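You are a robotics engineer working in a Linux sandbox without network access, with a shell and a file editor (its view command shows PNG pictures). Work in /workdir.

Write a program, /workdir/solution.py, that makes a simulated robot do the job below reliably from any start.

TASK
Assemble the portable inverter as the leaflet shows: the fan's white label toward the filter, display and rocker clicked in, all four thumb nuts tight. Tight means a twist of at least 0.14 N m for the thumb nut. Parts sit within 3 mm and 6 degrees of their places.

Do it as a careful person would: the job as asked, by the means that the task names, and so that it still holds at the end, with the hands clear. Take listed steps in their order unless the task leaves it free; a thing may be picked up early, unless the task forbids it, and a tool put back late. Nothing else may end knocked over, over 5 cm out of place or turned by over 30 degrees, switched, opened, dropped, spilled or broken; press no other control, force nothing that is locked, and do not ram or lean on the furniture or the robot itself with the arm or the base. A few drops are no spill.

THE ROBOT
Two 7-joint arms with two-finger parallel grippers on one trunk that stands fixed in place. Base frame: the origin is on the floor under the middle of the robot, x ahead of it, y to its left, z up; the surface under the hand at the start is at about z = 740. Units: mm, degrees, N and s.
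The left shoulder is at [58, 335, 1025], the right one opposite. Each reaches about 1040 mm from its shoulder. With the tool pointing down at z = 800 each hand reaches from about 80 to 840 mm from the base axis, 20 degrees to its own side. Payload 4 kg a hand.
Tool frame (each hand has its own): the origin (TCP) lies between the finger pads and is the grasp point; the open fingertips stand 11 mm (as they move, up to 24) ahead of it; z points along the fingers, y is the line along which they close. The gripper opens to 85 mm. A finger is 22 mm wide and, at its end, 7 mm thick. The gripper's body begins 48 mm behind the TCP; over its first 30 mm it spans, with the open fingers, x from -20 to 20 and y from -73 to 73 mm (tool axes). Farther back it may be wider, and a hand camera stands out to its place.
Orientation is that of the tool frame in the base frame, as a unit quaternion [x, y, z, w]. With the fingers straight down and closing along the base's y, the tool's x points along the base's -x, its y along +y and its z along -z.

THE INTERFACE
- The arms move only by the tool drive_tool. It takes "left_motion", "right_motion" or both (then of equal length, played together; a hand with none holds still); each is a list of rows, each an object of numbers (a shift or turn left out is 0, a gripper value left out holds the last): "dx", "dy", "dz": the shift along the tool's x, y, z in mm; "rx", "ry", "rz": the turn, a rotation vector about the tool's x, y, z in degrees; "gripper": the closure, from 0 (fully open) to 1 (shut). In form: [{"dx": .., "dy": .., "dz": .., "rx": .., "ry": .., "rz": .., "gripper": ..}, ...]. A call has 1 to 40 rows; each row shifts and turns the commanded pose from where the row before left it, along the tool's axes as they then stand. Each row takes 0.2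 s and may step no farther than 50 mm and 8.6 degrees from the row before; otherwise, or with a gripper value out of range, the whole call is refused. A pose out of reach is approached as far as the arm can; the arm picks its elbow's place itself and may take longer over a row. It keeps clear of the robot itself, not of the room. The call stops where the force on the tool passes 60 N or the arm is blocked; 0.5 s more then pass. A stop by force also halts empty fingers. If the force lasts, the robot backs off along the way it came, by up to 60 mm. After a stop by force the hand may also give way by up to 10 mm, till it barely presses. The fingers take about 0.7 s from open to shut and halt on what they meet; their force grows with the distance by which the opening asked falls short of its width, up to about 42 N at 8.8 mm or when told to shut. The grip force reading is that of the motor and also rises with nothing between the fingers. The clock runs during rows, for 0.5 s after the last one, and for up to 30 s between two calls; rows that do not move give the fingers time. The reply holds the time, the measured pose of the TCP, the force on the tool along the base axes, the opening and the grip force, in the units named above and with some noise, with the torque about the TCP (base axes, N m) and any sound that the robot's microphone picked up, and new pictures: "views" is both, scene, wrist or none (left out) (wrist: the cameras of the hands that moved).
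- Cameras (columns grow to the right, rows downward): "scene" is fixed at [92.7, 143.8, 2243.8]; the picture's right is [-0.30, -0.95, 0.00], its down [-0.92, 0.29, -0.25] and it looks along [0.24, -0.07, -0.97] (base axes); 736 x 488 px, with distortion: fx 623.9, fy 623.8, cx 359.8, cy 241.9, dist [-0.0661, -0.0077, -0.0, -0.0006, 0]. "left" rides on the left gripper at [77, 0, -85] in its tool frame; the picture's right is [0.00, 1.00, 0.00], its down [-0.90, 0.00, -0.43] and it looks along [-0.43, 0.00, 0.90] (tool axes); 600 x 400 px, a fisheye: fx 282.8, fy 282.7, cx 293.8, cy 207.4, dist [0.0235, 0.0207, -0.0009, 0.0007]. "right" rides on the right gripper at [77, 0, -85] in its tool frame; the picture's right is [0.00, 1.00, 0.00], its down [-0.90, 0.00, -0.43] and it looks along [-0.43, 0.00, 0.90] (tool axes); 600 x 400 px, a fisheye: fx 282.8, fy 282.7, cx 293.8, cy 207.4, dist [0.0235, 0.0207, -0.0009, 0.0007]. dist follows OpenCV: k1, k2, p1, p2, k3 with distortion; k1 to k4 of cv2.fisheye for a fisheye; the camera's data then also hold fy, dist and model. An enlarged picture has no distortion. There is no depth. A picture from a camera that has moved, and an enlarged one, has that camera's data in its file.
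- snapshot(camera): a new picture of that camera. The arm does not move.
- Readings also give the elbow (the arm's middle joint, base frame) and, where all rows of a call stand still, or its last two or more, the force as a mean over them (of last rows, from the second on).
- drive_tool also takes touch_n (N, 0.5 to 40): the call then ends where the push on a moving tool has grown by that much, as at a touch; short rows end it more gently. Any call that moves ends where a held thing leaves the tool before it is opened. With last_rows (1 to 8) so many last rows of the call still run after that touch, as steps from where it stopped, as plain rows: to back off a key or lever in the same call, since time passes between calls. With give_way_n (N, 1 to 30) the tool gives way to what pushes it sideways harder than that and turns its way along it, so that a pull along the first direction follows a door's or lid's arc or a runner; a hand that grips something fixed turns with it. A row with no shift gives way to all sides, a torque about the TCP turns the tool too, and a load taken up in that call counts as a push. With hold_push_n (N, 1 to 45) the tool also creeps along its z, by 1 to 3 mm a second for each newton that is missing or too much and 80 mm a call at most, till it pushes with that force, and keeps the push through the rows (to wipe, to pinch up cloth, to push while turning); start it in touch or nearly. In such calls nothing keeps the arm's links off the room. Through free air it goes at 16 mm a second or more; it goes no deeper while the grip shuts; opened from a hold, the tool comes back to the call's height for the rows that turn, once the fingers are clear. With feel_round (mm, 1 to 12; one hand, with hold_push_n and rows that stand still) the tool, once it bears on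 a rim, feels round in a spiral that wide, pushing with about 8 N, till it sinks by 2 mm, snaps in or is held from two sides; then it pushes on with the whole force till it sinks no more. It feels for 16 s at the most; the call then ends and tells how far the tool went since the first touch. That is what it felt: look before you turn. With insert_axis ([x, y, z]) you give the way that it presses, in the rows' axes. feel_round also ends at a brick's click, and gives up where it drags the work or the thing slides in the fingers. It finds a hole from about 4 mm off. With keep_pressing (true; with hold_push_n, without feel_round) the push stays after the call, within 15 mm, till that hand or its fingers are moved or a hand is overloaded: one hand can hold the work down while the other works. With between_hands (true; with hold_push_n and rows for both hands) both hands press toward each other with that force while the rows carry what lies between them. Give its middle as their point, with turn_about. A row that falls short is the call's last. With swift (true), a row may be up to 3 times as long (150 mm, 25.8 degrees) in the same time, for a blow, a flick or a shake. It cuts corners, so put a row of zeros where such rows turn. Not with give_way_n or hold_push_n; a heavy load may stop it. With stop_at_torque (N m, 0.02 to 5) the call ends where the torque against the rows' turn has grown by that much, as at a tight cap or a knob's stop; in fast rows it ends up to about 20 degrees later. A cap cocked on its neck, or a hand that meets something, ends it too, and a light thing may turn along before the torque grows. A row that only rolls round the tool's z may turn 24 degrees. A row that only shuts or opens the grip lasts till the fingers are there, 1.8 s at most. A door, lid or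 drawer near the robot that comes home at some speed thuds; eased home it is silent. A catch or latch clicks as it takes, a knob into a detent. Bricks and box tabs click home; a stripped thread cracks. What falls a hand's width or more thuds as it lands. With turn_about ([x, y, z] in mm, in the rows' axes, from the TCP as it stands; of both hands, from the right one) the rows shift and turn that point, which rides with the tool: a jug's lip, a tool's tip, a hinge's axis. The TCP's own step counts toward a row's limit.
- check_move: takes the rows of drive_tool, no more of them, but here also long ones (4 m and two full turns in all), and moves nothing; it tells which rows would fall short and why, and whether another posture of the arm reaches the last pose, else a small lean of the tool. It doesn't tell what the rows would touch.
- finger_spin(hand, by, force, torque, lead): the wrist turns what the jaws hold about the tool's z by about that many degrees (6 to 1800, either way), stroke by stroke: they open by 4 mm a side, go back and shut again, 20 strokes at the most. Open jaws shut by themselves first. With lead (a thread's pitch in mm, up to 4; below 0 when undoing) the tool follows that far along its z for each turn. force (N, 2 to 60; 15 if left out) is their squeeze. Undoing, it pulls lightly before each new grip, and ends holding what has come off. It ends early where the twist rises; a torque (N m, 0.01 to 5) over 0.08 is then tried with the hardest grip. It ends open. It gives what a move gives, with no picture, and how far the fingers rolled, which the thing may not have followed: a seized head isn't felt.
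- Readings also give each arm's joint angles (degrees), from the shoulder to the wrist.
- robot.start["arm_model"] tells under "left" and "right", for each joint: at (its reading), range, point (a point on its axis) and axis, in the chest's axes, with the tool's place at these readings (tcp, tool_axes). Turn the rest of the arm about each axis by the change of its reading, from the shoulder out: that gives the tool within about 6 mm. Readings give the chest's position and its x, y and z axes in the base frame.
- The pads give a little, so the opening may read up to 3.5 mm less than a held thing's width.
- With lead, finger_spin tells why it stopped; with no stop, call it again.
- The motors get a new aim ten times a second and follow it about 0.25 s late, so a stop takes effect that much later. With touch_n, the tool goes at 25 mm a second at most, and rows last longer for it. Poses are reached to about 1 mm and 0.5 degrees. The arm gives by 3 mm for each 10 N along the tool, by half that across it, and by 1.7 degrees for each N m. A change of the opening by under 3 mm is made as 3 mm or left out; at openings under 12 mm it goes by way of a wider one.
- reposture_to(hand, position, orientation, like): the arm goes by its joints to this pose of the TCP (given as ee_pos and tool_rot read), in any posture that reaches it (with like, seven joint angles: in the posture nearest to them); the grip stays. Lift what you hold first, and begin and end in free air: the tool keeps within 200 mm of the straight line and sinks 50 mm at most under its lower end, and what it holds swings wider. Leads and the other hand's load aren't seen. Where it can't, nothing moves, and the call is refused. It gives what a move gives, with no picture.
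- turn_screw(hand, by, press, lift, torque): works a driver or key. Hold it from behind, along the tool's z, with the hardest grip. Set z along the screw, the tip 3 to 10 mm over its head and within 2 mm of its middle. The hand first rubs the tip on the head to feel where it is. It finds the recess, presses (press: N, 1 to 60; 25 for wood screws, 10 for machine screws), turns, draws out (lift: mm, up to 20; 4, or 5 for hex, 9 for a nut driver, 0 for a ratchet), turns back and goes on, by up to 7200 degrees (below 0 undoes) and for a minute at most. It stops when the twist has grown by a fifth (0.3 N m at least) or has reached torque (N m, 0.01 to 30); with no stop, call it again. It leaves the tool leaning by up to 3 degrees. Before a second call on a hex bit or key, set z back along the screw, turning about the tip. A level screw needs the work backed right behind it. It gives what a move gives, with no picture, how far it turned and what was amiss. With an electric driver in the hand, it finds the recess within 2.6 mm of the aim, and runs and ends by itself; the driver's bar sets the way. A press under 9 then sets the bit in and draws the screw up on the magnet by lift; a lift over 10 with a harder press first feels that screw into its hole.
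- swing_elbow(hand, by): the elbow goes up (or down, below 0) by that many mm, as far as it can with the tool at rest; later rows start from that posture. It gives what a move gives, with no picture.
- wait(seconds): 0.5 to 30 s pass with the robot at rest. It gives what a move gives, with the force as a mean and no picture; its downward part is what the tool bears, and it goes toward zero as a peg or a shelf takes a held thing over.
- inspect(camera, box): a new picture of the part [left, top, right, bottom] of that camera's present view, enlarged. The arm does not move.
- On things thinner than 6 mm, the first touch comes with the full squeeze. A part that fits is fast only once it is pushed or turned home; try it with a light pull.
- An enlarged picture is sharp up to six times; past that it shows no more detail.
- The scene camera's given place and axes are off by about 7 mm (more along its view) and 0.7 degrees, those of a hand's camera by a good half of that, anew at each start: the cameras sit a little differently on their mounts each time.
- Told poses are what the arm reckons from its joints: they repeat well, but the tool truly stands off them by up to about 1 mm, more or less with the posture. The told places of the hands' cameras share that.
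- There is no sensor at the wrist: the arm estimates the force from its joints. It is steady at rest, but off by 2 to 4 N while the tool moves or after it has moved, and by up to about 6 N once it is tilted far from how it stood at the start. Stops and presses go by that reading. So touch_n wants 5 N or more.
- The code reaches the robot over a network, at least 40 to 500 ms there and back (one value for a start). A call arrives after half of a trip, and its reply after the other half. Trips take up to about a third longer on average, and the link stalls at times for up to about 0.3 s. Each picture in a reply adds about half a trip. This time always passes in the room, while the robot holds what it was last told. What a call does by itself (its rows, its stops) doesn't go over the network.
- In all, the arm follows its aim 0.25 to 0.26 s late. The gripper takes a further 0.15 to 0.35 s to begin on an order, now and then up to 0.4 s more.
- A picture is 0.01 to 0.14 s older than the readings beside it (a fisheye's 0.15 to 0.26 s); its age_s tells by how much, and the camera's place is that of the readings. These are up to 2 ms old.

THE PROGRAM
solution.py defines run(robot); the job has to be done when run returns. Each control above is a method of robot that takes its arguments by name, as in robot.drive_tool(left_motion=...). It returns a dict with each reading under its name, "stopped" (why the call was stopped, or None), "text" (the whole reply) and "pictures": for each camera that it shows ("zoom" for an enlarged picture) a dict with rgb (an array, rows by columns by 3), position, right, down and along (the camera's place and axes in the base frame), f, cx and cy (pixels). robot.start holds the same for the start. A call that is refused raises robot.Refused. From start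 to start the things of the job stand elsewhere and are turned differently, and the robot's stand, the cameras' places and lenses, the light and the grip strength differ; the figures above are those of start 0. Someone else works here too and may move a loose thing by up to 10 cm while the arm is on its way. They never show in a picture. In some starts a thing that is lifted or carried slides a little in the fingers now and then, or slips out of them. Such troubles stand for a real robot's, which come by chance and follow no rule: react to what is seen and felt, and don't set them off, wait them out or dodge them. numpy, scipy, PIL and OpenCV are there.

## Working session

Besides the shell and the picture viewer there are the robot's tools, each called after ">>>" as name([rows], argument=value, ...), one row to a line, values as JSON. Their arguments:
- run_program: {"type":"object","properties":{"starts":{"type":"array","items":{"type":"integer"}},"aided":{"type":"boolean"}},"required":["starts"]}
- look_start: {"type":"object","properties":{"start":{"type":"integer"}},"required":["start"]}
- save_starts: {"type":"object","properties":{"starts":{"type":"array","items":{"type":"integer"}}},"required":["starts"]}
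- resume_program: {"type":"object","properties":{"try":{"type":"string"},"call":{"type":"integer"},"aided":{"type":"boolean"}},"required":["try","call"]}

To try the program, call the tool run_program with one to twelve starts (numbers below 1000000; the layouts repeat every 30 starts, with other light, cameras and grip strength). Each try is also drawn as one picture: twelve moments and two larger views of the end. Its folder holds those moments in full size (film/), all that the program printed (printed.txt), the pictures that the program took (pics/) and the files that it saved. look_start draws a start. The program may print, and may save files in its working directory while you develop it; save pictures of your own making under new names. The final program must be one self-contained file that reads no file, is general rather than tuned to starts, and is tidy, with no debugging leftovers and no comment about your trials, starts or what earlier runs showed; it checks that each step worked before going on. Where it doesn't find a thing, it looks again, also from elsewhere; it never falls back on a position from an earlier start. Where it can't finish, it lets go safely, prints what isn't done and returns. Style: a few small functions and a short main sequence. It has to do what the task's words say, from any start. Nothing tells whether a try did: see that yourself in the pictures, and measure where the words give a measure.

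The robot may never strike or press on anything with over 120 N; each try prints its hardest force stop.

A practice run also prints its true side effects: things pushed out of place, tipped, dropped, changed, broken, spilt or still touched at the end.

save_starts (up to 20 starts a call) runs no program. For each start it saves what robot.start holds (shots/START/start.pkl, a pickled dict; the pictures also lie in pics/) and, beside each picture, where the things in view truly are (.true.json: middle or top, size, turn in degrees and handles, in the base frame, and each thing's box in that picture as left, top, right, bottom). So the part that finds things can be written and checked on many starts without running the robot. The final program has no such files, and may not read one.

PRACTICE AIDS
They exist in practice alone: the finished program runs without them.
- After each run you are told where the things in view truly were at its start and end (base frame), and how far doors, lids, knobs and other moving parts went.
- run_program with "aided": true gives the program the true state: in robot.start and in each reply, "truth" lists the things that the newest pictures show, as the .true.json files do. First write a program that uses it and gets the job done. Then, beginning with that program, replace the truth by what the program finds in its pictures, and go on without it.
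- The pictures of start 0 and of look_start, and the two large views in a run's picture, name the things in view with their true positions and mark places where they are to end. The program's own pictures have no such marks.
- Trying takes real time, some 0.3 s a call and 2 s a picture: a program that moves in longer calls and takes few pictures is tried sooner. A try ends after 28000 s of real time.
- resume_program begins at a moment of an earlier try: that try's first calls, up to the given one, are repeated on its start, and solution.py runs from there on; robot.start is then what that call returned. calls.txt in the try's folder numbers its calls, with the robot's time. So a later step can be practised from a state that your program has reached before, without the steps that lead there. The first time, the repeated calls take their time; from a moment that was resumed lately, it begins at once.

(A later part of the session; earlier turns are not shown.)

```bash
cd /workdir && cat src/e_arm.py src/f_bench.py
```

```text
# ---------------------------------------------------------------- the arms

UPPER_ARM, FOREARM, WRIST_TO_TCP = 421.0, 314.5, 309.5
DOWN = turn(y=180)
GIVE = 0.3  # mm that an arm yields for each newton
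LOST = "left the tool"
WIDE_BOX = [124, 0, 464, 340]
PAD_BOXES = [[115, 225, 255, 365], [335, 225, 475, 365]]


def rows_between(start, end, step):
    distance, angle = apart(start, end)
    count = max(1, math.ceil(distance / step), math.ceil(angle / min(6, step)))
    spin = rotation_of(inverse(start) @ end) / count
    shifts = [(end - start)[:3, 3] @ (start @ turn(*spin * i))[:3, :3] / count for i in range(count)]
    return [dict(zip(("dx", "dy", "dz", "rx", "ry", "rz"), map(float, (*part, *spin)))) for part in shifts]


class Arm:
    def __init__(self, robot, side, sign, clicks):
        self.robot, self.side, self.clicks = robot, side, clicks
        self.sign, self.signs = sign, np.array([-sign, 1, sign, 1, sign, 1, sign])
        self.shoulder = np.array([60.0, 330 * sign, 1025])
        self.load = self.grip = self.hold = None  # the thing in the hand, and its pose there
        self.read(robot.start)
        self.aim = self.parking = self.pose
        self.lens = robot.start["pictures"][side]
        self.mount = inverse(self.pose) @ camera_pose(self.lens)
        self.mount_error, self.table_tint = np.eye(4), None

    def read(self, reply):
        self.pose = shift(*reply[f"{self.side}_ee_pos"])
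        self.pose[:3, :3] = Rotation.from_quat(reply[f"{self.side}_tool_rot"]).as_matrix()
        self.opening = min(85.0, max(0.0, reply[f"{self.side}_opening"]))
        self.joints = np.array(reply[f"{self.side}_joint angles"])
        if self.load:
            self.load.pose = self.pose @ self.hold

    def call(self, control, **arguments):
        reply = getattr(self.robot, control)(**arguments)
        self.read(reply)
        self.clicks += [sound for sound in ("snap", "click") if sound in str(reply.get("heard"))]
        if reply["stopped"] or control in ("reposture_to", "finger_spin"):
            self.aim = self.pose
        if self.load and (LOST in (reply["stopped"] or "") or self.opening < 0.5):
            thing, self.load = self.load, None
            thing.lose()
            raise Trouble(f"the {thing.name} slipped from the fingers")
        return reply

    def posture(self, pose):
        """Joint angles for a pose with the elbow straight over the arm's line, or None."""
        reach = apply(pose, (0, 0, -WRIST_TO_TCP)) - self.shoulder
        length = math.hypot(*reach)
        if not 300 < length < 729 or reach[0] < 130:
            return None
        swing = heading(reach)
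        lift = arccos(reach[2] / length) - arccos((UPPER_ARM ** 2 + length ** 2 - FOREARM ** 2) / (2 * UPPER_ARM * length))
        elbow = arccos((length ** 2 - UPPER_ARM ** 2 - FOREARM ** 2) / (2 * UPPER_ARM * FOREARM))
        hand = turn(y=-lift - elbow) @ turn(z=-swing) @ pose
        for way in SIDES:
            twist, bend = heading(way * hand[:, 2]), way * arccos(hand[2, 2])
            roll = -heading(way * hand[2])
            if abs(twist) < 135 and abs(bend) < 112 and abs(roll) < 168:
                return self.signs * (swing, lift, 0, elbow, twist, bend, roll)
        return None

    def pose_at(self, joints):
        pose = shift(*self.shoulder)
        lengths = 0, 0, UPPER_ARM, FOREARM, 0, 0, WRIST_TO_TCP
        for axis, angle, length in zip("zyzyzyz", self.signs * joints, lengths):
            pose = pose @ turn(**{axis: angle}) @ shift(z=length)
        return pose @ turn(z=180)

    def strain(self, *poses):
        """A cost that grows near the joints' limits; inf if the wrist would have to flip between the poses."""
        postures = [self.posture(pose) for pose in poses]
        if any(joints is None for joints in postures) or np.ptp(postures, 0).max() > 70:
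            return math.inf
        _, _, _, elbow, twist, bend, roll = np.abs(postures).T
        excesses = [35 - elbow, elbow - 115, (twist - 70) / 3, 25 - bend, bend - 100, (roll - 140) / 2]
        return np.maximum(0, excesses).sum(0).max() / 6

    def bodies(self, pose=None):
        """The hand and its load as (pose, shape) pairs."""
        pose = self.pose if pose is None else pose
        return [(pose, hand_shape(round(self.opening)))] + ([(pose @ self.hold, self.load.shape)] if self.load else [])

    def drive(self, rows, **options):
        return self.call("drive_tool", **{f"{self.side}_motion": rows}, **options)

    def feel_to(self, pose, step=3.0, touch=8.0):
        """Goes straight to a pose; tells why it stopped short, if it did."""
        rows = rows_between(self.aim, pose, step)
        for first in range(0, len(rows), 40):
            stopped = self.drive(rows[first:first + 40], **({"touch_n": touch} if touch else {}))["stopped"]
            if stopped:
                return stopped
        self.aim = pose
        return None

    def move_to(self, pose, step=25.0):
        """Goes straight to a pose in free air, making up for what a push before took from the way."""
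        for _ in range(3):
            stopped = self.feel_to(pose, step, touch=None)
            if stopped and LOST not in stopped:
                raise Trouble(f"the {self.side} arm was {stopped}")
            if apart(self.pose, pose)[0] < 3:
                return
            self.aim = self.pose
        raise Trouble(f"the {self.side} arm falls short")

    def push_down(self, force, **options):
        reply = self.drive([{}] * 8, hold_push_n=force, insert_axis=(-self.aim[2, :3]).tolist(), **options)
        self.aim = self.pose if reply["stopped"] else shift(z=-GIVE * force) @ self.pose

    def swing_to(self, pose, halvings=2):
        """Goes to a pose by the joints, in two halves where the robot finds no way."""
        joints, orientation = self.posture(pose), Rotation.from_matrix(pose[:3, :3]).as_quat()
        if joints is None:
            raise Trouble(f"the {self.side} arm falls short")
        try:
            stopped = self.call("reposture_to", hand=self.side, position=pose[:3, 3].tolist(),
                                orientation=orientation.tolist(), like=joints.tolist())["stopped"]
        except self.robot.Refused:
            if not halvings:
                raise
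            self.swing_to(self.pose_at((self.joints + joints) / 2 * (1, 1, 0, 1, 1, 1, 1)), halvings - 1)
            self.swing_to(pose, halvings - 1)
            return
        if stopped:
            raise Trouble(f"the {self.side} arm was stopped: {stopped}")
        self.aim = pose

    def open_to(self, opening):
        if abs(min(opening, 85) - self.opening) > 1.5:
            self.drive([{"gripper": float(np.clip(1 - opening / 85, 0, 1))}])

    def inspect(self, box, with_fingers=False):
        self.call("wait", seconds=0.5)
        picture = self.robot.inspect(camera=self.side, box=box)["pictures"]["zoom"]
        view = View(picture, camera_pose(picture) @ self.mount_error, self.table_tint)
        if not with_fingers:
            view.block(self.pose, finger_shape(round(self.opening)))
        return view

    def view(self, point, radius):
        """An enlarged picture of what lies round a point."""
        local = apply(inverse(self.pose @ self.mount @ self.mount_error), point)
        angle = math.atan2(math.hypot(*local[:2]), local[2])
        centre = (self.lens["cx"], self.lens["cy"]) + self.lens["f"] * angle * unit(local[:2])
        half = int(np.clip(self.lens["f"] * math.atan(radius / math.hypot(*local)), 45, 170))
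        column, row = np.clip(centre, half, np.subtract((600, 400), half)).astype(int).tolist()
        view = self.inspect([column - half, row - half, column + half, row + half])
        view.shade = 0.5 * (math.hypot(*local) < 200)
        return view

    def camera_at(self, place, yaw, slant):
        """The pose that puts the camera at a place, looking that far off straight down."""
        pitch = arccos(self.mount[2, 2]) - slant
        return shift(*place) @ turn(z=yaw) @ DOWN @ turn(y=pitch) @ shift(*-self.mount[:3, 3])


# ---------------------------------------------------------------- the bench

CRUISE_Z = TABLE_Z + 140  # hands and loads travel above this
SEEN, LIKELY, SURE, PLAIN = 0.3, 0.42, 0.5, 0.6  # levels of support
LARGE = 90  # things over this radius may reach beyond the table that is in sight
SURVEY_OFFSETS = (0, 0), (30, -40), (-50, -25)
SURVEY_PLACES = {"right": [(400, -330), (520, -240), (400, -60)], "left": [(400, 430), (520, 260), (400, 110)]}
PLATE_SLOTS = [shift(55.1 * a, 0, 7) @ way for a in SIDES for way in HALF_TURN]
STAND_SLOTS = {"filter": [shift(z=7)], "outlet": PLATE_SLOTS, "louvre": PLATE_SLOTS}


@dataclass(eq=False)
class Thing:
    name: str
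    shape: Shape
    pose: np.ndarray = None
    last: np.ndarray = None  # its pose before it was lost
    doubted: bool = False
    sought_at: tuple = ()  # places looked at since it was lost

    @property
    def centre(self):
        return apply(self.pose, self.shape.middle)

    def lose(self):
        self.pose, self.last, self.doubted, self.sought_at = None, self.pose, False, ()


class Bench:
    """The arms, and what is known of the things on the table and of the room round it."""

    def __init__(self, robot):
        self.clicks = []  # heard lately
        self.arms = [Arm(robot, "right", -1, self.clicks), Arm(robot, "left", 1, self.clicks)]
        shapes = [("chassis", chassis_shape()), ("cover", cover_shape()), ("board", board_shape()),
                  ("stand", stand_shape()), ("filter", filter_shape()), ("outlet", outlet_shape()),
                  ("louvre", louvre_shape()), *[("rail", rail_shape())] * 2, ("fan", fan_shape()),
                  ("display", module_shape(22.85, 20, (18.07, 11.06), 19.2, "dull", "mint")),
                  ("rocker", module_shape(12.25, 9.3, (7.6, 11.95), 21.7, "shade", "red")),
                  *[("nut", nut_shape())] * 4]
        self.things = [Thing(name, shape) for name, shape in shapes]
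        self.chassis, self.first_place = self.things[0], None
        self.table, self.room = Shape(), []
        self.table.solid((0, 1300), span(900), (0, TABLE_Z))
        self.open_table, self.inland = np.zeros((2, *GRID.shape[:2]), bool)
        self.wall_y = None
        self.missed = []  # poses of the tool at which a grip failed
        self.offsets = itertools.cycle(SURVEY_OFFSETS)

    def named(self, name):
        return [thing for thing in self.things if thing.name == name]

    def missing(self):
        return [thing for thing in self.things if thing.pose is None]

    def other(self, arm):
        return self.arms[arm is self.arms[0]]

    def holder(self, thing):
        return next((arm for arm in self.arms if arm.load is thing), None)

    def pairs(self, *without):
        return [(thing.pose, thing.shape) for thing in self.things if thing.pose is not None and thing not in without]

    def gap_to_chassis(self, thing):
        return math.inf if self.chassis.pose is None else gap(thing.pose, thing.shape, [(self.chassis.pose, self.chassis.shape)])

    def build_in(self, thing, place):
        """Makes a part one with the chassis; the cover's lines, colours and handle take over from what it hides."""
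        self.things.remove(thing)
        inner, whole = self.chassis.shape, self.chassis.shape.joined(thing.shape, place)
        if thing.name == "cover":
            whole.marks = thing.shape.marks + np.pad(place[:3, 3], (0, 7))
            whole.colours = [""] * len(inner.colours) + thing.shape.colours
            whole.pinches = [replace(pinch, point=apply(place, pinch.point)) for pinch in thing.shape.pinches]
        self.chassis.shape = whole

    # ---- moving about

    def drawn_in(self, arm, pose, inward=0.0):
        """The pose drawn toward the arm's home, as far as asked or needed to reach it."""
        homeward = np.subtract((430, 230 * arm.sign), pose[:2, 3])
        poses = (shift(*homeward * share) @ pose for share in np.arange(inward, 1.01, 0.03))
        return next((drawn for drawn in poses if arm.posture(drawn) is not None), pose)

    def raised(self, arm, pose, inward=0.0):
        """The pose lifted to cruising height."""
        lowest = min(apply(body, shape.corners)[:, 2].min() for body, shape in arm.bodies(pose))
        return self.drawn_in(arm, shift(z=max(0.0, CRUISE_Z - lowest)) @ pose, inward)

    def rise(self, arm, inward=0.0):
        pose = self.raised(arm, arm.aim, inward)
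        if apart(pose, arm.aim)[0] > 3:
            arm.move_to(pose)

    def swing_gap(self, arm, start, end):
        """The least clearance on the way between two poses."""
        first, last = arm.posture(start), arm.posture(end)
        if last is None:
            return -math.inf
        obstacles = self.pairs(arm.load) + self.room + self.other(arm).bodies()
        return min(gap(*body, obstacles, 20) for joints in np.linspace(arm.joints if first is None else first, last, 16)
                   for body in arm.bodies(arm.pose_at(joints)))

    def travel(self, arm, pose):
        """Takes the hand to cruising height over a pose, by the most direct way that is clear."""
        ways = []
        for inwards in sorted(itertools.product((0, 0.25, 0.6, 1), repeat=2), key=sum):
            start, end = self.raised(arm, arm.aim, inwards[0]), self.raised(arm, pose, inwards[1])
            ways.append((self.swing_gap(arm, start, end), inwards[0], end))
            if ways[-1][0] > 15:
                break
        clearance, inward, end = max(ways, key=lambda way: way[0])
        if clearance < 0:
            raise Trouble(f"the {arm.side} arm has no clear way")
        self.rise(arm)
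        self.rise(arm, inward)
        if max(apart(end, arm.aim)) > 1:
            arm.swing_to(end)
        if apart(end, self.raised(arm, pose))[0] > 3:
            arm.move_to(self.raised(arm, pose))

    def park(self, arm):
        if apart(arm.aim, arm.parking)[0] > 3:
            self.travel(arm, arm.parking)
        if not arm.load:
            arm.open_to(85)

    def choose_parking(self, arm):
        """A place at the arm's own side, from where its camera watches the chassis."""
        x, y, z = self.chassis.centre
        place = max(x - 230, 330), max(y + 390 * arm.sign, self.wall_y + 140), z + 330
        sight = self.chassis.centre - place
        arm.parking = arm.camera_at(place, heading(sight), arccos(-unit(sight)[2]))

    def overlook(self, arm, point, earlier):
        """Takes the hand to where its camera looks down on a point, from another side than the earlier views."""
        def effort(pose):
            joints, eye = arm.posture(pose), (pose @ arm.mount)[:3, 3]
            if joints is None or gap(pose, hand_shape(85), self.room + self.other(arm).bodies()) < 10:
                return math.inf
            blocked = any(hidden(point[None], eye, *pair, 5)[0] for pair in self.pairs())
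            spread = min((arccos(unit((eye - point)[:2]) @ unit((view.eye - point)[:2])) for view in earlier), default=180)
            return np.abs(joints - arm.joints).max() + 2 * arccos(-pose[2, 2]) + 250 * blocked + 4 * max(0, 100 - spread)

        poses = [arm.camera_at(point + (turn(z=yaw) @ turn(y=-slant))[:3, 2] * 300, yaw, slant)
                 for yaw in range(0, 360, 20) for slant in (25, 40)]
        self.travel(arm, min(poses, key=effort))

    # ---- looking

    def sweep_poses(self, arm, offset):
        askew = math.copysign(26, arm.joints[6] * arm.sign)  # the wrist can't point the camera at the shoulder
        ahead = 0 if self.chassis.pose is None else np.clip(self.chassis.centre[0] - 570, 0, 90)
        places = np.add(SURVEY_PLACES[arm.side], (offset[0] + ahead, offset[1] * arm.sign))
        return [arm.camera_at((*place, 1190), heading(place - arm.shoulder[:2]) + askew, 20) for place in places]

    def sweep(self, arm, offset):
        """Wide views of the arm's half of the table."""
        views = []
        for pose in self.sweep_poses(arm, offset):
            self.travel(arm, pose)
            views.append(arm.inspect(WIDE_BOX))
            if arm.load:
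                views[-1].block(*arm.bodies()[1])
        if arm.table_tint is None:
            arm.table_tint = table_tint(views)
        for view in views:
            view.table_tint = arm.table_tint
        return views

    def close_views(self, arm, point, sides, *radii):
        """For each radius, views of a point from so many sides."""
        series = [[] for _ in radii]
        for _ in range(sides):
            self.overlook(arm, point, series[0])
            for views, radius in zip(series, radii):
                views.append(arm.view(point, radius))
        return series

    def calibrate(self, arm, views):
        """Finds the camera's true place on the hand, and corrects the views for it."""
        chassis = self.chassis
        guess = self.search(chassis, Survey(views), LIKELY).pose if chassis.pose is None else chassis.pose
        if guess is None:
            raise Trouble("the chassis is not in sight")
        close, = self.close_views(arm, apply(guess, chassis.shape.middle), 2, 160)
        chassis.pose = None
        pads = [arm.inspect(box, with_fingers=True) for box in PAD_BOXES]
        arm.mount_error, chassis.pose = mount_error(pads, arm.pose, close, chassis.shape, guess), guess
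        for view in views:
            view.pose = view.pose @ arm.mount_error

    def spans(self, thing, pose, mm):
        """How far to look for a thing; one that stands or lies square stays so."""
        shape, size = thing.shape, np.ptp(thing.shape.corners, 0)
        if (pose[2, 2] if shape.rocks else np.abs(pose[2, :3]).max()) > 1 - 1e-9:
            return flat(mm, min(15, 40 * mm / shape.radius))
        return mm, mm, mm, *np.minimum(30, 130 * mm / np.sqrt(size @ size - size ** 2))

    def check(self, thing, views, pose, mm):
        if thing.shape.round and self.chassis.pose is not None:  # so that some grips lie level, and along the chassis
            level = self.chassis.pose[:3, 0] if abs(pose[2, 2]) > 0.9 else np.cross(pose[:3, 2], (0, 0, 1))
            pose = pose @ turn(z=heading(level @ pose[:3, :3]))
        found = recognise(views, thing.shape, pose, self.spans(thing, pose, mm), self.pairs(thing))
        if thing is self.chassis and self.first_place is not None and apart(found.pose, self.first_place)[1] > 90:
            found.pose = found.pose @ turn(z=180)  # its ends look much alike under the cover
        strayed = thing.pose is None and thing.last is not None and math.dist(found.pose[:2, 3], thing.last[:2, 3]) > 250
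        offshore = thing.shape.radius < LARGE and at_cells(self.inland, apply(found.pose, [thing.shape.middle]))[0] < 0.5
        return Fit(found.pose, found.support * (0.75 if strayed else 1) * (0.7 if offshore else 1))

    def search(self, thing, survey, least, ways=None):
        """Looks for a thing in the stand, then lying on the table in so many of its ways."""
        taken, shape = footprint(self.pairs(thing)), thing.shape
        self.map_table(survey)
        bays = 51 if thing.last is None else 9  # where things not yet found cut into the table's edge
        barred = ~ndimage.grey_closing(np.pad(self.inland, 30), bays)[30:-30, 30:-30] & (shape.radius < LARGE)
        stand, best = self.named("stand")[0], Fit(None, least)
        slots = [stand.pose @ slot for slot in STAND_SLOTS.get(thing.name, []) if stand.pose is not None]
        for guesses in [slots, *(survey.guesses(shape, rest, taken, barred) for rest in shape.rests[:ways])]:
            for guess in guesses:
                found = self.check(thing, survey.views, guess, 2 if guesses is slots else max(8, shape.radius / 5))
                if guesses is slots or gap(found.pose, shape, self.pairs(thing)) > -4:
                    best = max(best, found)
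                if best.support > PLAIN:
                    break
            if best.support > SURE:
                break
        return best

    def map_table(self, survey):
        """Adds to the open table the cells seen bare or under things, and to the inland all that they enclose."""
        lying, bare = self.pairs(*(arm.load for arm in self.arms)), survey.bare > 0.5
        self.open_table |= ndimage.binary_opening(bare, iterations=3) | footprint(lying, 12)
        shore = ndimage.binary_propagation(self.open_table, mask=bare)
        shore[np.argmax(shore.mean(1) > 0.3)] = shore.any(0)  # parts may lie over the front edge
        self.inland |= ndimage.binary_fill_holes(shore)

    def map_room(self, survey):
        """Takes all beyond the open table for the leaning leaflet, and its right edge for a wall."""
        self.map_table(survey)
        table, ys, wall, beyond = self.open_table, GRID[0, :, 1], Shape(), Shape()
        edge = np.where(table, GRID[..., 0], 0).max(0) * (table.sum(0) > 30)
        self.wall_y, leaning = ys[np.flatnonzero(edge)[0]], shift(z=TABLE_Z) @ turn(y=28)
        wall.solid((0, 1300), (-900, self.wall_y + 5), (0, 2000))
        for i in range(0, len(ys), 10):
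            x, y, z = apply(inverse(leaning), (edge[i:i + 10].min() - 3, ys[i], TABLE_Z))
            beyond.solid((x, x + 1300), (y, y + 10 * CELL), (z, z + 310))
        self.room = [(np.eye(4), wall), (leaning, beyond)]

    def restfulness(self, pose, shape):
        """From 0 to 1, how well a shape at this pose would rest on the table or on other things."""
        corners = apply(pose, shape.corners)
        inland = at_cells(self.inland, corners) > 0.5
        over_table, over_things = corners[inland, 2].min(initial=math.inf) - TABLE_Z, gap(pose, shape, self.pairs())
        faults = (-over_table - 1 - shape.radius / 50) / 10, (-over_things - 2) / 30, (min(over_table, over_things) - 3) / 10
        return max(0.0, 1 - max(0.0, *faults))

    def search_fallen(self, thing, views, guesses, around, reach):
        """Looks in close views round a place for a thing that lies anyhow, also on others."""
        def check(pose, mm, doubt=0.06):
            found = self.check(thing, views, pose, mm)
            in_view = math.dist(apply(found.pose, shape.middle)[:2], around[:2]) < reach
            return Fit(found.pose, found.support * self.restfulness(found.pose, shape) * in_view - doubt)

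        shape = thing.shape
        fits = [check(guess, 12, 0) for guess in (*guesses, self.search(thing, Survey(views), SEEN).pose) if guess is not None]
        if max(fits, default=Fit(None, 0.0)).support < 0.7:
            oddities = Oddities(views, shape, self.pairs(), self.inland)
            for _, spot in oddities.spots(1, around, reach):
                askew = [check(guess, 6) for guess in oddities.poses(spot)]
                askew += [check(found.pose, 14) for found in sorted(askew)[-4:]]
                askew += [check(guess, 8) for guess in shape.alike(max(askew).pose)]
                askew += [check(found.pose, 4) for found in sorted(askew)[-2:]]
                fits += [check(shape.lying(shape.rests[0], *spot[:2]), 6, 0), *askew]
        return max(fits, default=Fit(None, 0.0))

    def best_hint(self, thing, views, guess):
        """Where to look next for a missing thing: where it was, where it seems to be, or where views show something odd."""
        was = None if thing.last is None else np.minimum(apply(thing.last, thing.shape.middle), (np.inf, np.inf, TABLE_Z + 40))
        oddities = Oddities(views, thing.shape, self.pairs(), self.inland)
        hints = [*oddities.spots(12, MIDDLE, 2000)] if was is None else [(PLAIN, was), *oddities.spots(12, was, 300)]
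        if guess.pose is not None:
            hints.append((guess.support, apply(guess.pose, thing.shape.middle)))
        worths = [worth * 0.25 ** sum(math.dist(spot, other) < 30 for other in thing.sought_at) for worth, spot in hints]
        return hints[np.argmax(worths)][1] if hints else None

    def hunt(self, thing, views):
        """Looks from three sides wherever there is a hint of a missing thing; returns its pose or None."""
        best, radius = Fit(None, LIKELY), thing.shape.radius
        for _ in range(4):
            guess = self.search(thing, Survey(views), SEEN)
            spot = self.best_hint(thing, views, guess)
            if spot is None:
                break
            arm = self.arms[int(spot[1] > 0)]
            thing.sought_at += spot,
            with contextlib.suppress(Trouble):
                wide, sharp = self.close_views(arm, spot, 3, 190, 1.5 * radius + 40)
                views += wide
                best = max(best, self.search_fallen(thing, sharp, (guess.pose, thing.last, best.pose), spot, radius / 2 + 35))
            self.park(arm)
            if best.support > SURE:
                break
        return best.pose

    def identify(self, views):
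        """Finds the plain cases first, then the rest with a closer look."""
        survey = Survey(views)
        self.map_table(survey)
        for thing in self.things:
            if thing.pose is None and thing.last is None:
                thing.pose = self.search(thing, survey, SURE, ways=1).pose
            elif thing.pose is not None and not self.holder(thing):
                found = self.check(thing, views, thing.pose, 12)
                if found.support > SURE and not thing.doubted:
                    thing.pose = found.pose
                else:
                    thing.lose()
        self.map_room(survey)
        for thing in self.missing():
            thing.pose = self.hunt(thing, views)
        self.map_room(survey)

    def survey(self):
        """Finds all things anew; for those that are missing it looks again from elsewhere."""
        views = []
        for arm in self.arms:
            arm.parking = self.sweep_poses(arm, (0, 0))[0]
            self.park(arm)
        for offset in itertools.islice(self.offsets, 2):
            for arm in reversed(self.arms):
                swept = self.sweep(arm, offset)
                if not arm.mount_error[:3, 3].any():
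                    self.calibrate(arm, swept)
                self.park(arm)
                views += swept
            self.identify(views)
            if not self.missing():
                break
        if self.chassis.pose is None:
            raise Trouble("the chassis is not in sight")
        if self.first_place is None:
            self.first_place = self.chassis.pose
        for arm in self.arms:
            self.choose_parking(arm)

    def refit(self, thing, views, *spans, pivot=None):
        """Measures a thing that should be about where it was, within the first spans that do."""
        shape, others, best = thing.shape, self.pairs(thing), Fit(None, LIKELY)
        twins = shape.twins if abs(thing.pose[2, 0]) < 0.7 else []  # a face that looks up may gleam like a label
        for some in spans:
            for guess in (thing.pose, *(thing.pose @ twin for twin in twins)):
                found = fit(views, shape, guess, some, others, pivot)
                support = found.support * likeness(views, shape, found.pose, others) ** 0.5
                best = max(best, Fit(found.pose, support - 0.1 * (guess is not thing.pose)))
            if best.support > PLAIN:
                break
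        if best.pose is None:
            raise Trouble(f"the {thing.name} is not where it should be")
        thing.pose = best.pose
```

```bash
cd /workdir && cat src/g_plan.py src/h_steps.py
```

```text
# ---------------------------------------------------------------- choosing grips

PLAY = 9  # the fingers come and go this much wider than the thing
THIN = 6  # rims under this can be pinched at a slant
SMALL = 35  # things under this radius may be taken off the pads' middle
APPROACH, LIFT = 28, 35
MOST_TILT = 62
MIDDLE = (430, 0)  # where both arms reach well


@dataclass(eq=False)
class Grip:
    pose: np.ndarray  # of the tool, in the thing's frame
    width: float
    cost: float


@dataclass
class Hold:
    """A grip by an arm on a thing at a pose; where the hand leans, the thing swings into line as it is lifted."""
    arm: Arm
    grip: Grip
    pose: np.ndarray
    lean: float
    cost: float = math.inf

    def tool(self):
        """The tool's pose in the thing's frame."""
        rising_tip = shift(0, -np.sign(self.lean) * self.grip.width / 2, 18)
        return self.grip.pose @ moved(np.eye(4), rising_tip, (0, 0, 0, self.lean, 0, 0))

    @property
    def width(self):
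        return self.grip.width + 12 * math.tan(math.radians(abs(self.lean))) * (self.grip.width < THIN)


@functools.cache
def grips_of(shape):
    """All grips on the shape's pinches, from every side where the hand clears the shape."""
    grips, small = {}, shape.radius < SMALL
    for pinch, quarter, side in itertools.product(shape.pinches, range(0, 360, 90), SIDES):
        closing, axes = side * np.eye(3)[pinch.axis], shift(*pinch.point)
        along = turn(*closing * quarter)[:3, (pinch.axis + 1) % 3]
        axes[:3, :3] = np.stack([np.cross(closing, along), closing, along], 1)
        for slant, aside in itertools.product(range(-45, 46, 15), (0, 7, -7) if small else (0,)):
            cos, _, sin, _ = turn(y=slant)[0]
            depth = (pinch.depth + aside * sin - 11 * abs(sin)) / cos
            pose = axes @ turn(y=slant) @ shift(aside, 0, depth - tip_z(pinch.width))
            cost = pinch.cost + abs(aside) + abs(slant) / 5 * (pinch.width < THIN)
            if (depth > -1 or not small) and not rubs(shape, pose, pinch.width):
                for same in (symmetry @ pose for symmetry in shape.symmetries):
                    grips[tuple(np.round(same + 1e-4, 2).flat)] = Grip(same, pinch.width, cost)
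    return list(grips.values())


def grip_in(arm):
    """The grip that a hand now has on its load."""
    return Grip(inverse(arm.hold), arm.grip.width, arm.grip.cost)


def open_hand(width):
    return hand_shape(min(85, round(width + PLAY)))


def rubs(shape, tool, width):
    """Whether the open hand meets the very shape that it is to grip."""
    return gap(tool, open_hand(width), [(np.eye(4), shape)]) < 0.5


def crowding(bench, thing, hold):
    """A cost for the neighbours of an open hand; inf where it doesn't fit or has no way there."""
    arm, tool, hand, obstacles = hold.arm, hold.pose @ hold.tool, open_hand(hold.width), bench.pairs(thing) + bench.room
    if gap(tool, hand, [(np.eye(4), bench.table)]) < 0.3:
        return math.inf
    clearance, before = gap(tool, hand, obstacles, 8), tool @ shift(z=-APPROACH)
    way_down = [(0, obstacles), (40, obstacles), *((z, [(hold.pose, thing.shape)]) for z in (7, 14, 24, 40))]
    if clearance < 0.3 or any(gap(shift(z=z) @ before, hand, others, 1) < 0.3 for z, others in way_down):
        return math.inf
    above, parked = [bench.drawn_in(arm, shift(z=z) @ before) for z in (110, 170)], (bench.other(arm).parking, hand_shape(85))
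    if arm.strain(tool, before, above[0]) == math.inf or min(gap(pose, hand_shape(85), [parked, *bench.room]) for pose in above) < 10:
        return math.inf
    misses = sum(apart(missed, tool)[0] < 15 and abs(missed[:, 1] @ tool[:, 1]) > 0.9 for missed in bench.missed)
    across = max(0, -arm.sign * apply(tool, (0, 0, -WRIST_TO_TCP))[1] - 50)
    return (8 - clearance) / 2 + 8 * misses + across / 60


def holds_at(bench, thing, poses, among=None, headroom=50, most_tilt=MOST_TILT, most_cost=math.inf, leans=(0,)):
    """For each arm and grip, the cheapest hold on the thing at any of these poses."""
    holds = {}
    for arm, grip in itertools.product(bench.arms, grips_of(thing.shape)) if among is None else among:
        options = [Hold(arm, grip, pose, lean) for pose in poses for lean in leans if (abs(lean) <= 8 or grip.width < THIN)
                   and arccos(-pose[2, :3] @ grip.pose[:3, :3] @ turn(x=lean)[:3, 2]) <= most_tilt and grip.cost <= most_cost]
        for hold in options:
            tool = hold.pose @ hold.tool
            strain = arm.strain(tool, shift(z=headroom) @ tool)
            hold.cost = grip.cost / 2 + strain + (arccos(-tool[2, 2]) / 15) ** 1.5 + abs(hold.lean)
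        for hold in sorted((hold for hold in options if hold.cost < math.inf), key=lambda hold: hold.cost):
            hold.cost += crowding(bench, thing, hold)
            if hold.cost < math.inf and not (hold.lean and rubs(thing.shape, hold.tool, hold.width)):
                holds[arm, grip] = hold
                break
    return holds


def takes_of(bench, thing):
    """The holds on a thing where it lies; the hand may lean to get there, on a thin rim even far."""
    return holds_at(bench, thing, [thing.pose], headroom=LIFT, leans=(-4, 4, *range(-56, 57, 8)))


def best_carry(takes, gives):
    """The cheapest (cost, take, give) with one arm and grip, or None."""
    def carry(take, give):
        first, last = (take.arm.posture(hold.pose @ hold.tool) for hold in (take, give))
        travel = np.abs(last - first).max() / 120 + np.abs(first - take.arm.joints).max() / 300
        return take.cost + give.cost + travel, take, give

    return min((carry(takes[key], gives[key]) for key in takes if key in gives), key=lambda way: way[0], default=None)


def easiest(holds):
    return min(holds.values(), key=lambda hold: hold.cost, default=None)


def cheapest(holds, count):
    """The best few holds of each arm."""
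    ranked = sorted(holds, key=lambda key: holds[key].cost)
    return {key: holds[key] for side in ("right", "left") for key in [key for key in ranked if key[0].side == side][:count]}


def free_spots(bench, thing, rest):
    """Poses for the thing on the open table, the roomy ones between the arms first."""
    open_table = bench.open_table & ~footprint(bench.pairs(thing))
    room = ndimage.distance_transform_edt(open_table) * CELL
    merit = 4 * np.minimum(room, max(70, thing.shape.radius)) - np.linalg.norm(GRID - MIDDLE, axis=2)
    for _ in range(8):
        place = GRID[np.unravel_index(merit.argmax(), merit.shape)]
        merit[np.linalg.norm(GRID - place, axis=2) < 60] = -np.inf
        poses = [thing.shape.lying(rest, *place, yaw) for yaw in range(0, 360, 30)]
        yield [pose for pose in poses if open_table[footprint([(pose, thing.shape)], 15)].all()]


def best_relay(bench, thing, takes, gives):
    """A carry to a spot on the table from where another carry reaches the goal, or None."""
    rest, gives = thing.shape.rests[0], cheapest(gives, 8)
    takes = cheapest({key: take for key, take in takes.items() if arccos(-rest[2] @ take.grip.pose[:, 2]) <= MOST_TILT}, 16)
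    for poses in free_spots(bench, thing, rest):
        relays = []
        for pose in poses:
            second = best_carry(holds_at(bench, thing, [pose], gives), gives)
            first = second and best_carry(takes, holds_at(bench, thing, [pose], takes))
            if first:
                relays.append((first[0] + second[0], *first[1:]))
        if relays:
            return min(relays, key=lambda way: way[0])
    return None


def best_tipping(bench, thing, takes):
    """A carry that brings the thing to just over the table a quarter turn nearer to upright, or None."""
    for rest in (rest for rest in thing.shape.rests if rest[2, 2] > thing.pose[2, 2] + 0.5):
        for poses in free_spots(bench, thing, rest):
            facing_an_arm = [shift(z=9) @ pose for pose in poses if abs(pose[0, 2]) < 0.3]
            if carry := best_carry(takes, holds_at(bench, thing, facing_an_arm, takes)):
                return carry
    return None


def meeting_pose(bench, thing, take, give):
    """The pose of the thing in the air at which both arms reach their grips best, or None."""
    def tools(pose):
        return [(hold.arm, pose @ hold.grip.pose) for hold in (take, give)]

    def cost(pose):
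        if sum(arm.sign * apply(tool, (0, 0, -WRIST_TO_TCP))[1] for arm, tool in tools(pose)) < 260:
            return math.inf
        return sum(2 * arm.strain(tool, tool @ shift(z=-90)) + 3 * (1 + tool[2, 2]) ** 2 for arm, tool in tools(pose))

    turns = Rotation.random(500, 0).as_rotvec(degrees=True)
    poses = [shift(x, y, 1010) @ turn(*spin) @ shift(*-thing.shape.middle) for x, y in ((430, 0), (520, 0), (480, 70)) for spin in turns]
    for pose in itertools.takewhile(lambda pose: cost(pose) < 12, sorted(poses, key=cost)):
        waiting = [(arm, tool @ shift(z=-130)) for arm, tool in tools(pose)]
        if all(arm.posture(tool) is not None and gap(tool, hand_shape(85), bench.room) > 15 for arm, tool in waiting):
            return pose
    return None


def passing_gap(take, give):
    """The least clearance between two hands on one thing, as either comes or goes."""
    return min(gap(one.grip.pose @ shift(z=-back), hand, [(other.grip.pose, hand_shape(other.grip.width))], 12)
               for one, other in ((take, give), (give, take))
               for back, hand in ((0, hand_shape(one.grip.width)), *((z, open_hand(one.grip.width)) for z in (0, 20, 50)),
                                  (90, hand_shape(85)), (130, hand_shape(85))))


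def best_handover(bench, thing, takes, gives):
    """The cheapest (take, give, meeting pose) with two hands that are not face to face, or None."""
    pairs = [(take, give) for take in takes.values() for give in cheapest(gives, 12).values()
             if take.arm is not give.arm and arccos(take.grip.pose[:, 2] @ give.grip.pose[:, 2]) < 140]
    clear = (pair for pair in sorted(pairs, key=lambda pair: pair[0].cost + pair[1].cost) if passing_gap(*pair) > 4)
    ranked = sorted(itertools.islice(clear, 60), key=lambda pair: pair[0].cost + pair[1].cost - passing_gap(*pair) / 3)
    for take, give in ranked[:20]:
        pose = meeting_pose(bench, thing, take, give)
        if pose is not None:
            return take, give, pose
    return None


# ---------------------------------------------------------------- handling things

PITCH = 0.8
TWIST = 0.25  # N m, well over the 0.14 that count as tight


def close_on(thing, hold):
    arm, grip = hold.arm, hold.grip
    arm.open_to(grip.width - 10)
    if not max(1, grip.width - 4) < arm.opening < hold.width + 2:
        raise Trouble(f"the fingers did not close on the {thing.name}")
    drawn_out = 11 * (1 - math.cos(math.radians(hold.lean)))  # as it swings into line
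    arm.load, arm.grip, arm.hold = thing, grip, shift(z=drawn_out) @ inverse(grip.pose)


def let_go(arm):
    """Opens a little and backs off."""
    arm.load = None
    arm.open_to(arm.opening + PLAY)
    arm.move_to(arm.pose @ shift(z=-APPROACH), 10)


def look_at(bench, arm, thing, spans, close=False):
    """Measures a thing before it is gripped; from close by it is enough that its colours are still there."""
    planned, others = thing.pose, bench.pairs(thing)
    view = arm.view(thing.centre, thing.shape.radius + (12 if close else 25))
    try:
        if visible_marks(view, thing.shape, planned, others).sum() > 25:
            bench.refit(thing, [view], *spans(3 if close else 8))
    except Trouble:
        if not close or likeness([view], thing.shape, planned, others) < 0.65:
            raise
    if apart(planned, thing.pose)[1] > 10:
        thing.doubted = False
        raise Misjudged(f"the {thing.name} lies another way than it seemed")


def reach_for(bench, thing, hold, spans):
    """Closes in on a thing that the hand is facing, looking at it on the way, and grips it."""
    arm, tool = hold.arm, hold.tool
    look_at(bench, arm, thing, spans)
    arm.open_to(hold.width + PLAY)
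    arm.move_to(thing.pose @ tool @ shift(z=-APPROACH), 18)
    look_at(bench, arm, thing, spans, close=True)
    arm.move_to(thing.pose @ tool @ shift(z=3 - APPROACH))
    arm.feel_to(thing.pose @ tool, 4)
    if apart(arm.pose, thing.pose @ tool)[0] > 1.5:
        raise Trouble(f"something is in the way of the {thing.name}")
    close_on(thing, hold)


def take_hold(bench, thing, take):
    tool = thing.pose @ take.tool
    bench.park(bench.other(take.arm))
    bench.missed.append(tool)
    bench.travel(take.arm, tool @ shift(z=-APPROACH))
    thing.doubted = True
    reach_for(bench, thing, take, lambda mm: [bench.spans(thing, thing.pose, mm)])
    thing.doubted = False
    bench.missed.pop()


def unscrew(arm):
    """Spins a nut off its stud, and ends holding it."""
    nut, arm.load = arm.load, None
    for _ in range(6):
        arm.call("finger_spin", hand=arm.side, by=-1800, lead=-PITCH, torque=2 * TWIST)
        if arm.opening < arm.grip.width + 2:
            arm.load, nut.pose = nut, arm.pose @ arm.hold
            return
    raise Trouble("the nut does not come off")


def comes_free(bench, arm):
    """Lifts a load that touches the chassis off it; if the chassis comes along, it is set down again."""
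    def steadiness():
        view = bench.other(arm).view(chassis.centre, 150)
        view.block(*arm.bodies()[0])
        return fit([view], chassis.shape, chassis.pose, flat(6, 2), bench.pairs(chassis)).support

    chassis, caught = bench.chassis, arm.pose
    if bench.gap_to_chassis(arm.load) > 2:
        return True
    before = steadiness()
    arm.move_to(shift(z=25) @ caught, 4)
    if steadiness() > 0.75 * before - 0.03:
        return True
    arm.feel_to(caught)
    return False


def pick_up(bench, thing, take):
    arm = take.arm
    take_hold(bench, thing, take)
    lifted = shift(z=LIFT) @ arm.aim
    if thing.name == "nut" and bench.gap_to_chassis(thing) < -2.5:
        unscrew(arm)
    if not comes_free(bench, arm):
        if apply(thing.pose, thing.shape.corners)[:, 2].min() < TABLE_Z + 3:  # its rim lies under the chassis
            arm.feel_to(shift(*20 * unit((thing.centre - bench.chassis.centre)[:2])) @ arm.aim, touch=15)
        let_go(arm)
        raise Trouble(f"the {thing.name} sticks in the chassis")
    arm.move_to(lifted, 7)


def measure_load(bench, arm, views):
    """Finds how the thing sits in the fingers now; it slides and swings mostly along the pads."""
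    pads, rock = arm.pose @ shift(z=tip_z(arm.opening) - 5), 2 * (arm.grip.width > THIN)
    bench.refit(arm.load, views, (8, 0.7, 8, rock, 14, rock), (20, 1, 20, 15, 40, 15), pivot=pads)
    arm.hold = inverse(arm.pose) @ arm.load.pose


def put_down(bench, arm, pose):
    """Lowers the load until it touches, and lets go."""
    thing = arm.load
    pose = shift(z=TABLE_Z - apply(pose, thing.shape.corners)[:, 2].min()) @ pose
    bench.travel(arm, pose @ inverse(arm.hold))
    view = arm.view(thing.centre, thing.shape.radius + 15)
    with contextlib.suppress(Trouble):
        measure_load(bench, arm, [view])
        pose = min((pose @ way for way in (np.eye(4), *thing.shape.twins)), key=lambda way: apart(way, thing.pose)[1])
        arm.move_to(shift(z=25) @ pose @ inverse(arm.hold), 15)
    arm.feel_to(shift(z=-0.5) @ pose @ inverse(arm.hold))
    if not arm.load or thing.pose[2, 3] > pose[2, 3] + thing.shape.radius:
        raise Trouble(f"the {thing.name} did not get to the table")
    let_go(arm)
    thing.pose = pose


def relocate(bench, thing, take, give):
    pick_up(bench, thing, take)
    put_down(bench, give.arm, give.pose)


def hand_over(bench, thing, take, give, meeting):
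    giver, taker = take.arm, give.arm
    pick_up(bench, thing, take)
    bench.travel(giver, meeting @ inverse(giver.hold))
    measure_load(bench, giver, [giver.view(thing.centre, thing.shape.radius + 15)])
    if gap(thing.pose @ give.grip.pose, open_hand(give.width), giver.bodies()[:1]) < 1 or apart(thing.pose, meeting)[1] > 30:
        set_aside(bench, giver)
        return
    bench.travel(taker, thing.pose @ give.grip.pose @ shift(z=-130))
    taker.move_to(thing.pose @ give.grip.pose @ shift(z=-90), 15)
    reach_for(bench, thing, give, lambda mm: [free(mm, 0), free(mm, 1.5 * mm)])
    let_go(giver)
    giver.move_to(giver.aim @ shift(z=-60))
    bench.park(giver)


def set_aside(bench, arm):
    """Puts the load on a free spot of the table, lying in any way that the hand allows."""
    thing, grip = arm.load, grip_in(arm)
    bench.park(bench.other(arm))
    for rest in (*thing.shape.rests, turn(*rotation_of(thing.pose))):
        for poses in free_spots(bench, thing, rest):
            for hold in holds_at(bench, thing, [shift(z=4) @ pose for pose in poses], [(arm, grip)], most_tilt=80).values():
                put_down(bench, arm, hold.pose)
                return
    raise Trouble(f"there is no place to put the {thing.name} down")


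def slide_chassis(bench, cost):
    """Slides the chassis a little, if there is a free place with a cost under 0."""
    chassis = bench.chassis
    goals = [shift(*turn(z=way)[:3, 0] * mm) @ bench.first_place @ turn(z=yaw)
             for way, mm, yaw in itertools.product(range(0, 360, 20), (20, 30, 38), range(-16, 17, 4))]
    takes = holds_at(bench, chassis, [chassis.pose], headroom=APPROACH, most_tilt=20)
    for goal in sorted((goal for goal in goals if cost(goal) < 0), key=lambda goal: cost(goal) + sum(apart(goal, chassis.pose)) / 10):
        if gap(goal, chassis.shape, bench.pairs(chassis) + bench.room) > 15:
            ways = {grip: apart(chassis.pose @ grip.pose, goal @ grip.pose)[0] for grip in grips_of(chassis.shape)}
            leading = [(arm, grip) for arm, grip in takes if ways[grip] > 0.7 * max(ways.values())]
            if carry := best_carry(takes, holds_at(bench, chassis, [goal], leading, headroom=APPROACH)):
                arm = carry[1].arm
                take_hold(bench, chassis, carry[1])
                arm.feel_to(goal @ arm.grip.pose, 2, touch=20)
                let_go(arm)
                bench.refit(chassis, [arm.view(chassis.centre, 150)], flat(10, 6))
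                return


def make_room(bench, thing):
    """Moves aside what lies nearest to a thing that no hand gets at: a loose part, or else the chassis."""
    def clearance(pose, shape):
        return gap(thing.pose, thing.shape, [(pose, shape)], 90)

    gaps = {other: clearance(other.pose, other.shape) for other in bench.things if other is not thing and other.pose is not None}
    for other in sorted(gaps, key=gaps.get):
        if gaps[other] < 30 and other.name not in ("chassis", "stand") and (take := easiest(takes_of(bench, other))):
            pick_up(bench, other, take)
            set_aside(bench, take.arm)
            return
    if thing.last is not None and 0 < gaps[bench.chassis] < 70:
        slide_chassis(bench, lambda goal: gaps[bench.chassis] + 15 - clearance(goal, bench.chassis.shape))
    thing.doubted = True
    raise Trouble(f"no hand gets at the {thing.name}")


def next_move(bench, thing, takes, gives):
    """What brings the thing nearer to a hold that suits, by way of the table or from hand to hand; or None."""
    if carry := best_relay(bench, thing, takes, gives):
        return lambda: relocate(bench, thing, *carry[1:])
    spots = (holds_at(bench, thing, poses) for poses in free_spots(bench, thing, thing.shape.rests[0]))
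    for holds in itertools.chain([gives], itertools.islice(spots, 2)) if thing.shape.radius > SMALL else []:
        if handover := best_handover(bench, thing, takes, holds):
            return lambda: hand_over(bench, thing, *handover)
    if carry := best_tipping(bench, thing, takes):
        return lambda: relocate(bench, thing, *carry[1:])
    return None


def move_first(bench, thing, takes, gives):
    """What brings the thing, lying as it does, to a spot where there is a next move; or None."""
    lying = thing.pose
    for poses in itertools.islice(free_spots(bench, thing, turn(*rotation_of(lying))), 5):
        for pose in poses[:1] if thing.shape.round and abs(lying[2, 2]) > 0.9 else poses:
            thing.pose = pose
            carry = best_carry(takes, holds_at(bench, thing, [pose], takes))
            onward = carry and next_move(bench, thing, takes_of(bench, thing), gives)
            thing.pose = lying
            if onward:
                return lambda: relocate(bench, thing, *carry[1:])
    return None


def fetch(bench, thing, goals, **limits):
    """Gets the thing into a hand that can bring it to one of the goals; returns that hold."""
    for _ in range(9):
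        if arm := bench.holder(thing):
            for give in holds_at(bench, thing, goals, [(arm, grip_in(arm))], **limits).values():
                return give
            set_aside(bench, arm)
        if thing.pose is None:
            raise Trouble(f"the {thing.name} is not in sight")
        takes, gives = takes_of(bench, thing), holds_at(bench, thing, goals, **limits)
        if not gives:
            raise Trouble(f"no hand gets at the {thing.name}'s place")
        if not takes:
            make_room(bench, thing)
            continue
        carry = best_carry(takes, gives)
        with contextlib.suppress(Misjudged):
            if carry and carry[1].cost < easiest(takes).cost + 12:
                pick_up(bench, thing, carry[1])
                return carry[2]
            if move := next_move(bench, thing, takes, gives) or move_first(bench, thing, takes, gives):
                move()
            else:
                pick_up(bench, thing, easiest(takes))
    raise Trouble(f"the {thing.name} can't be taken the right way round")
```

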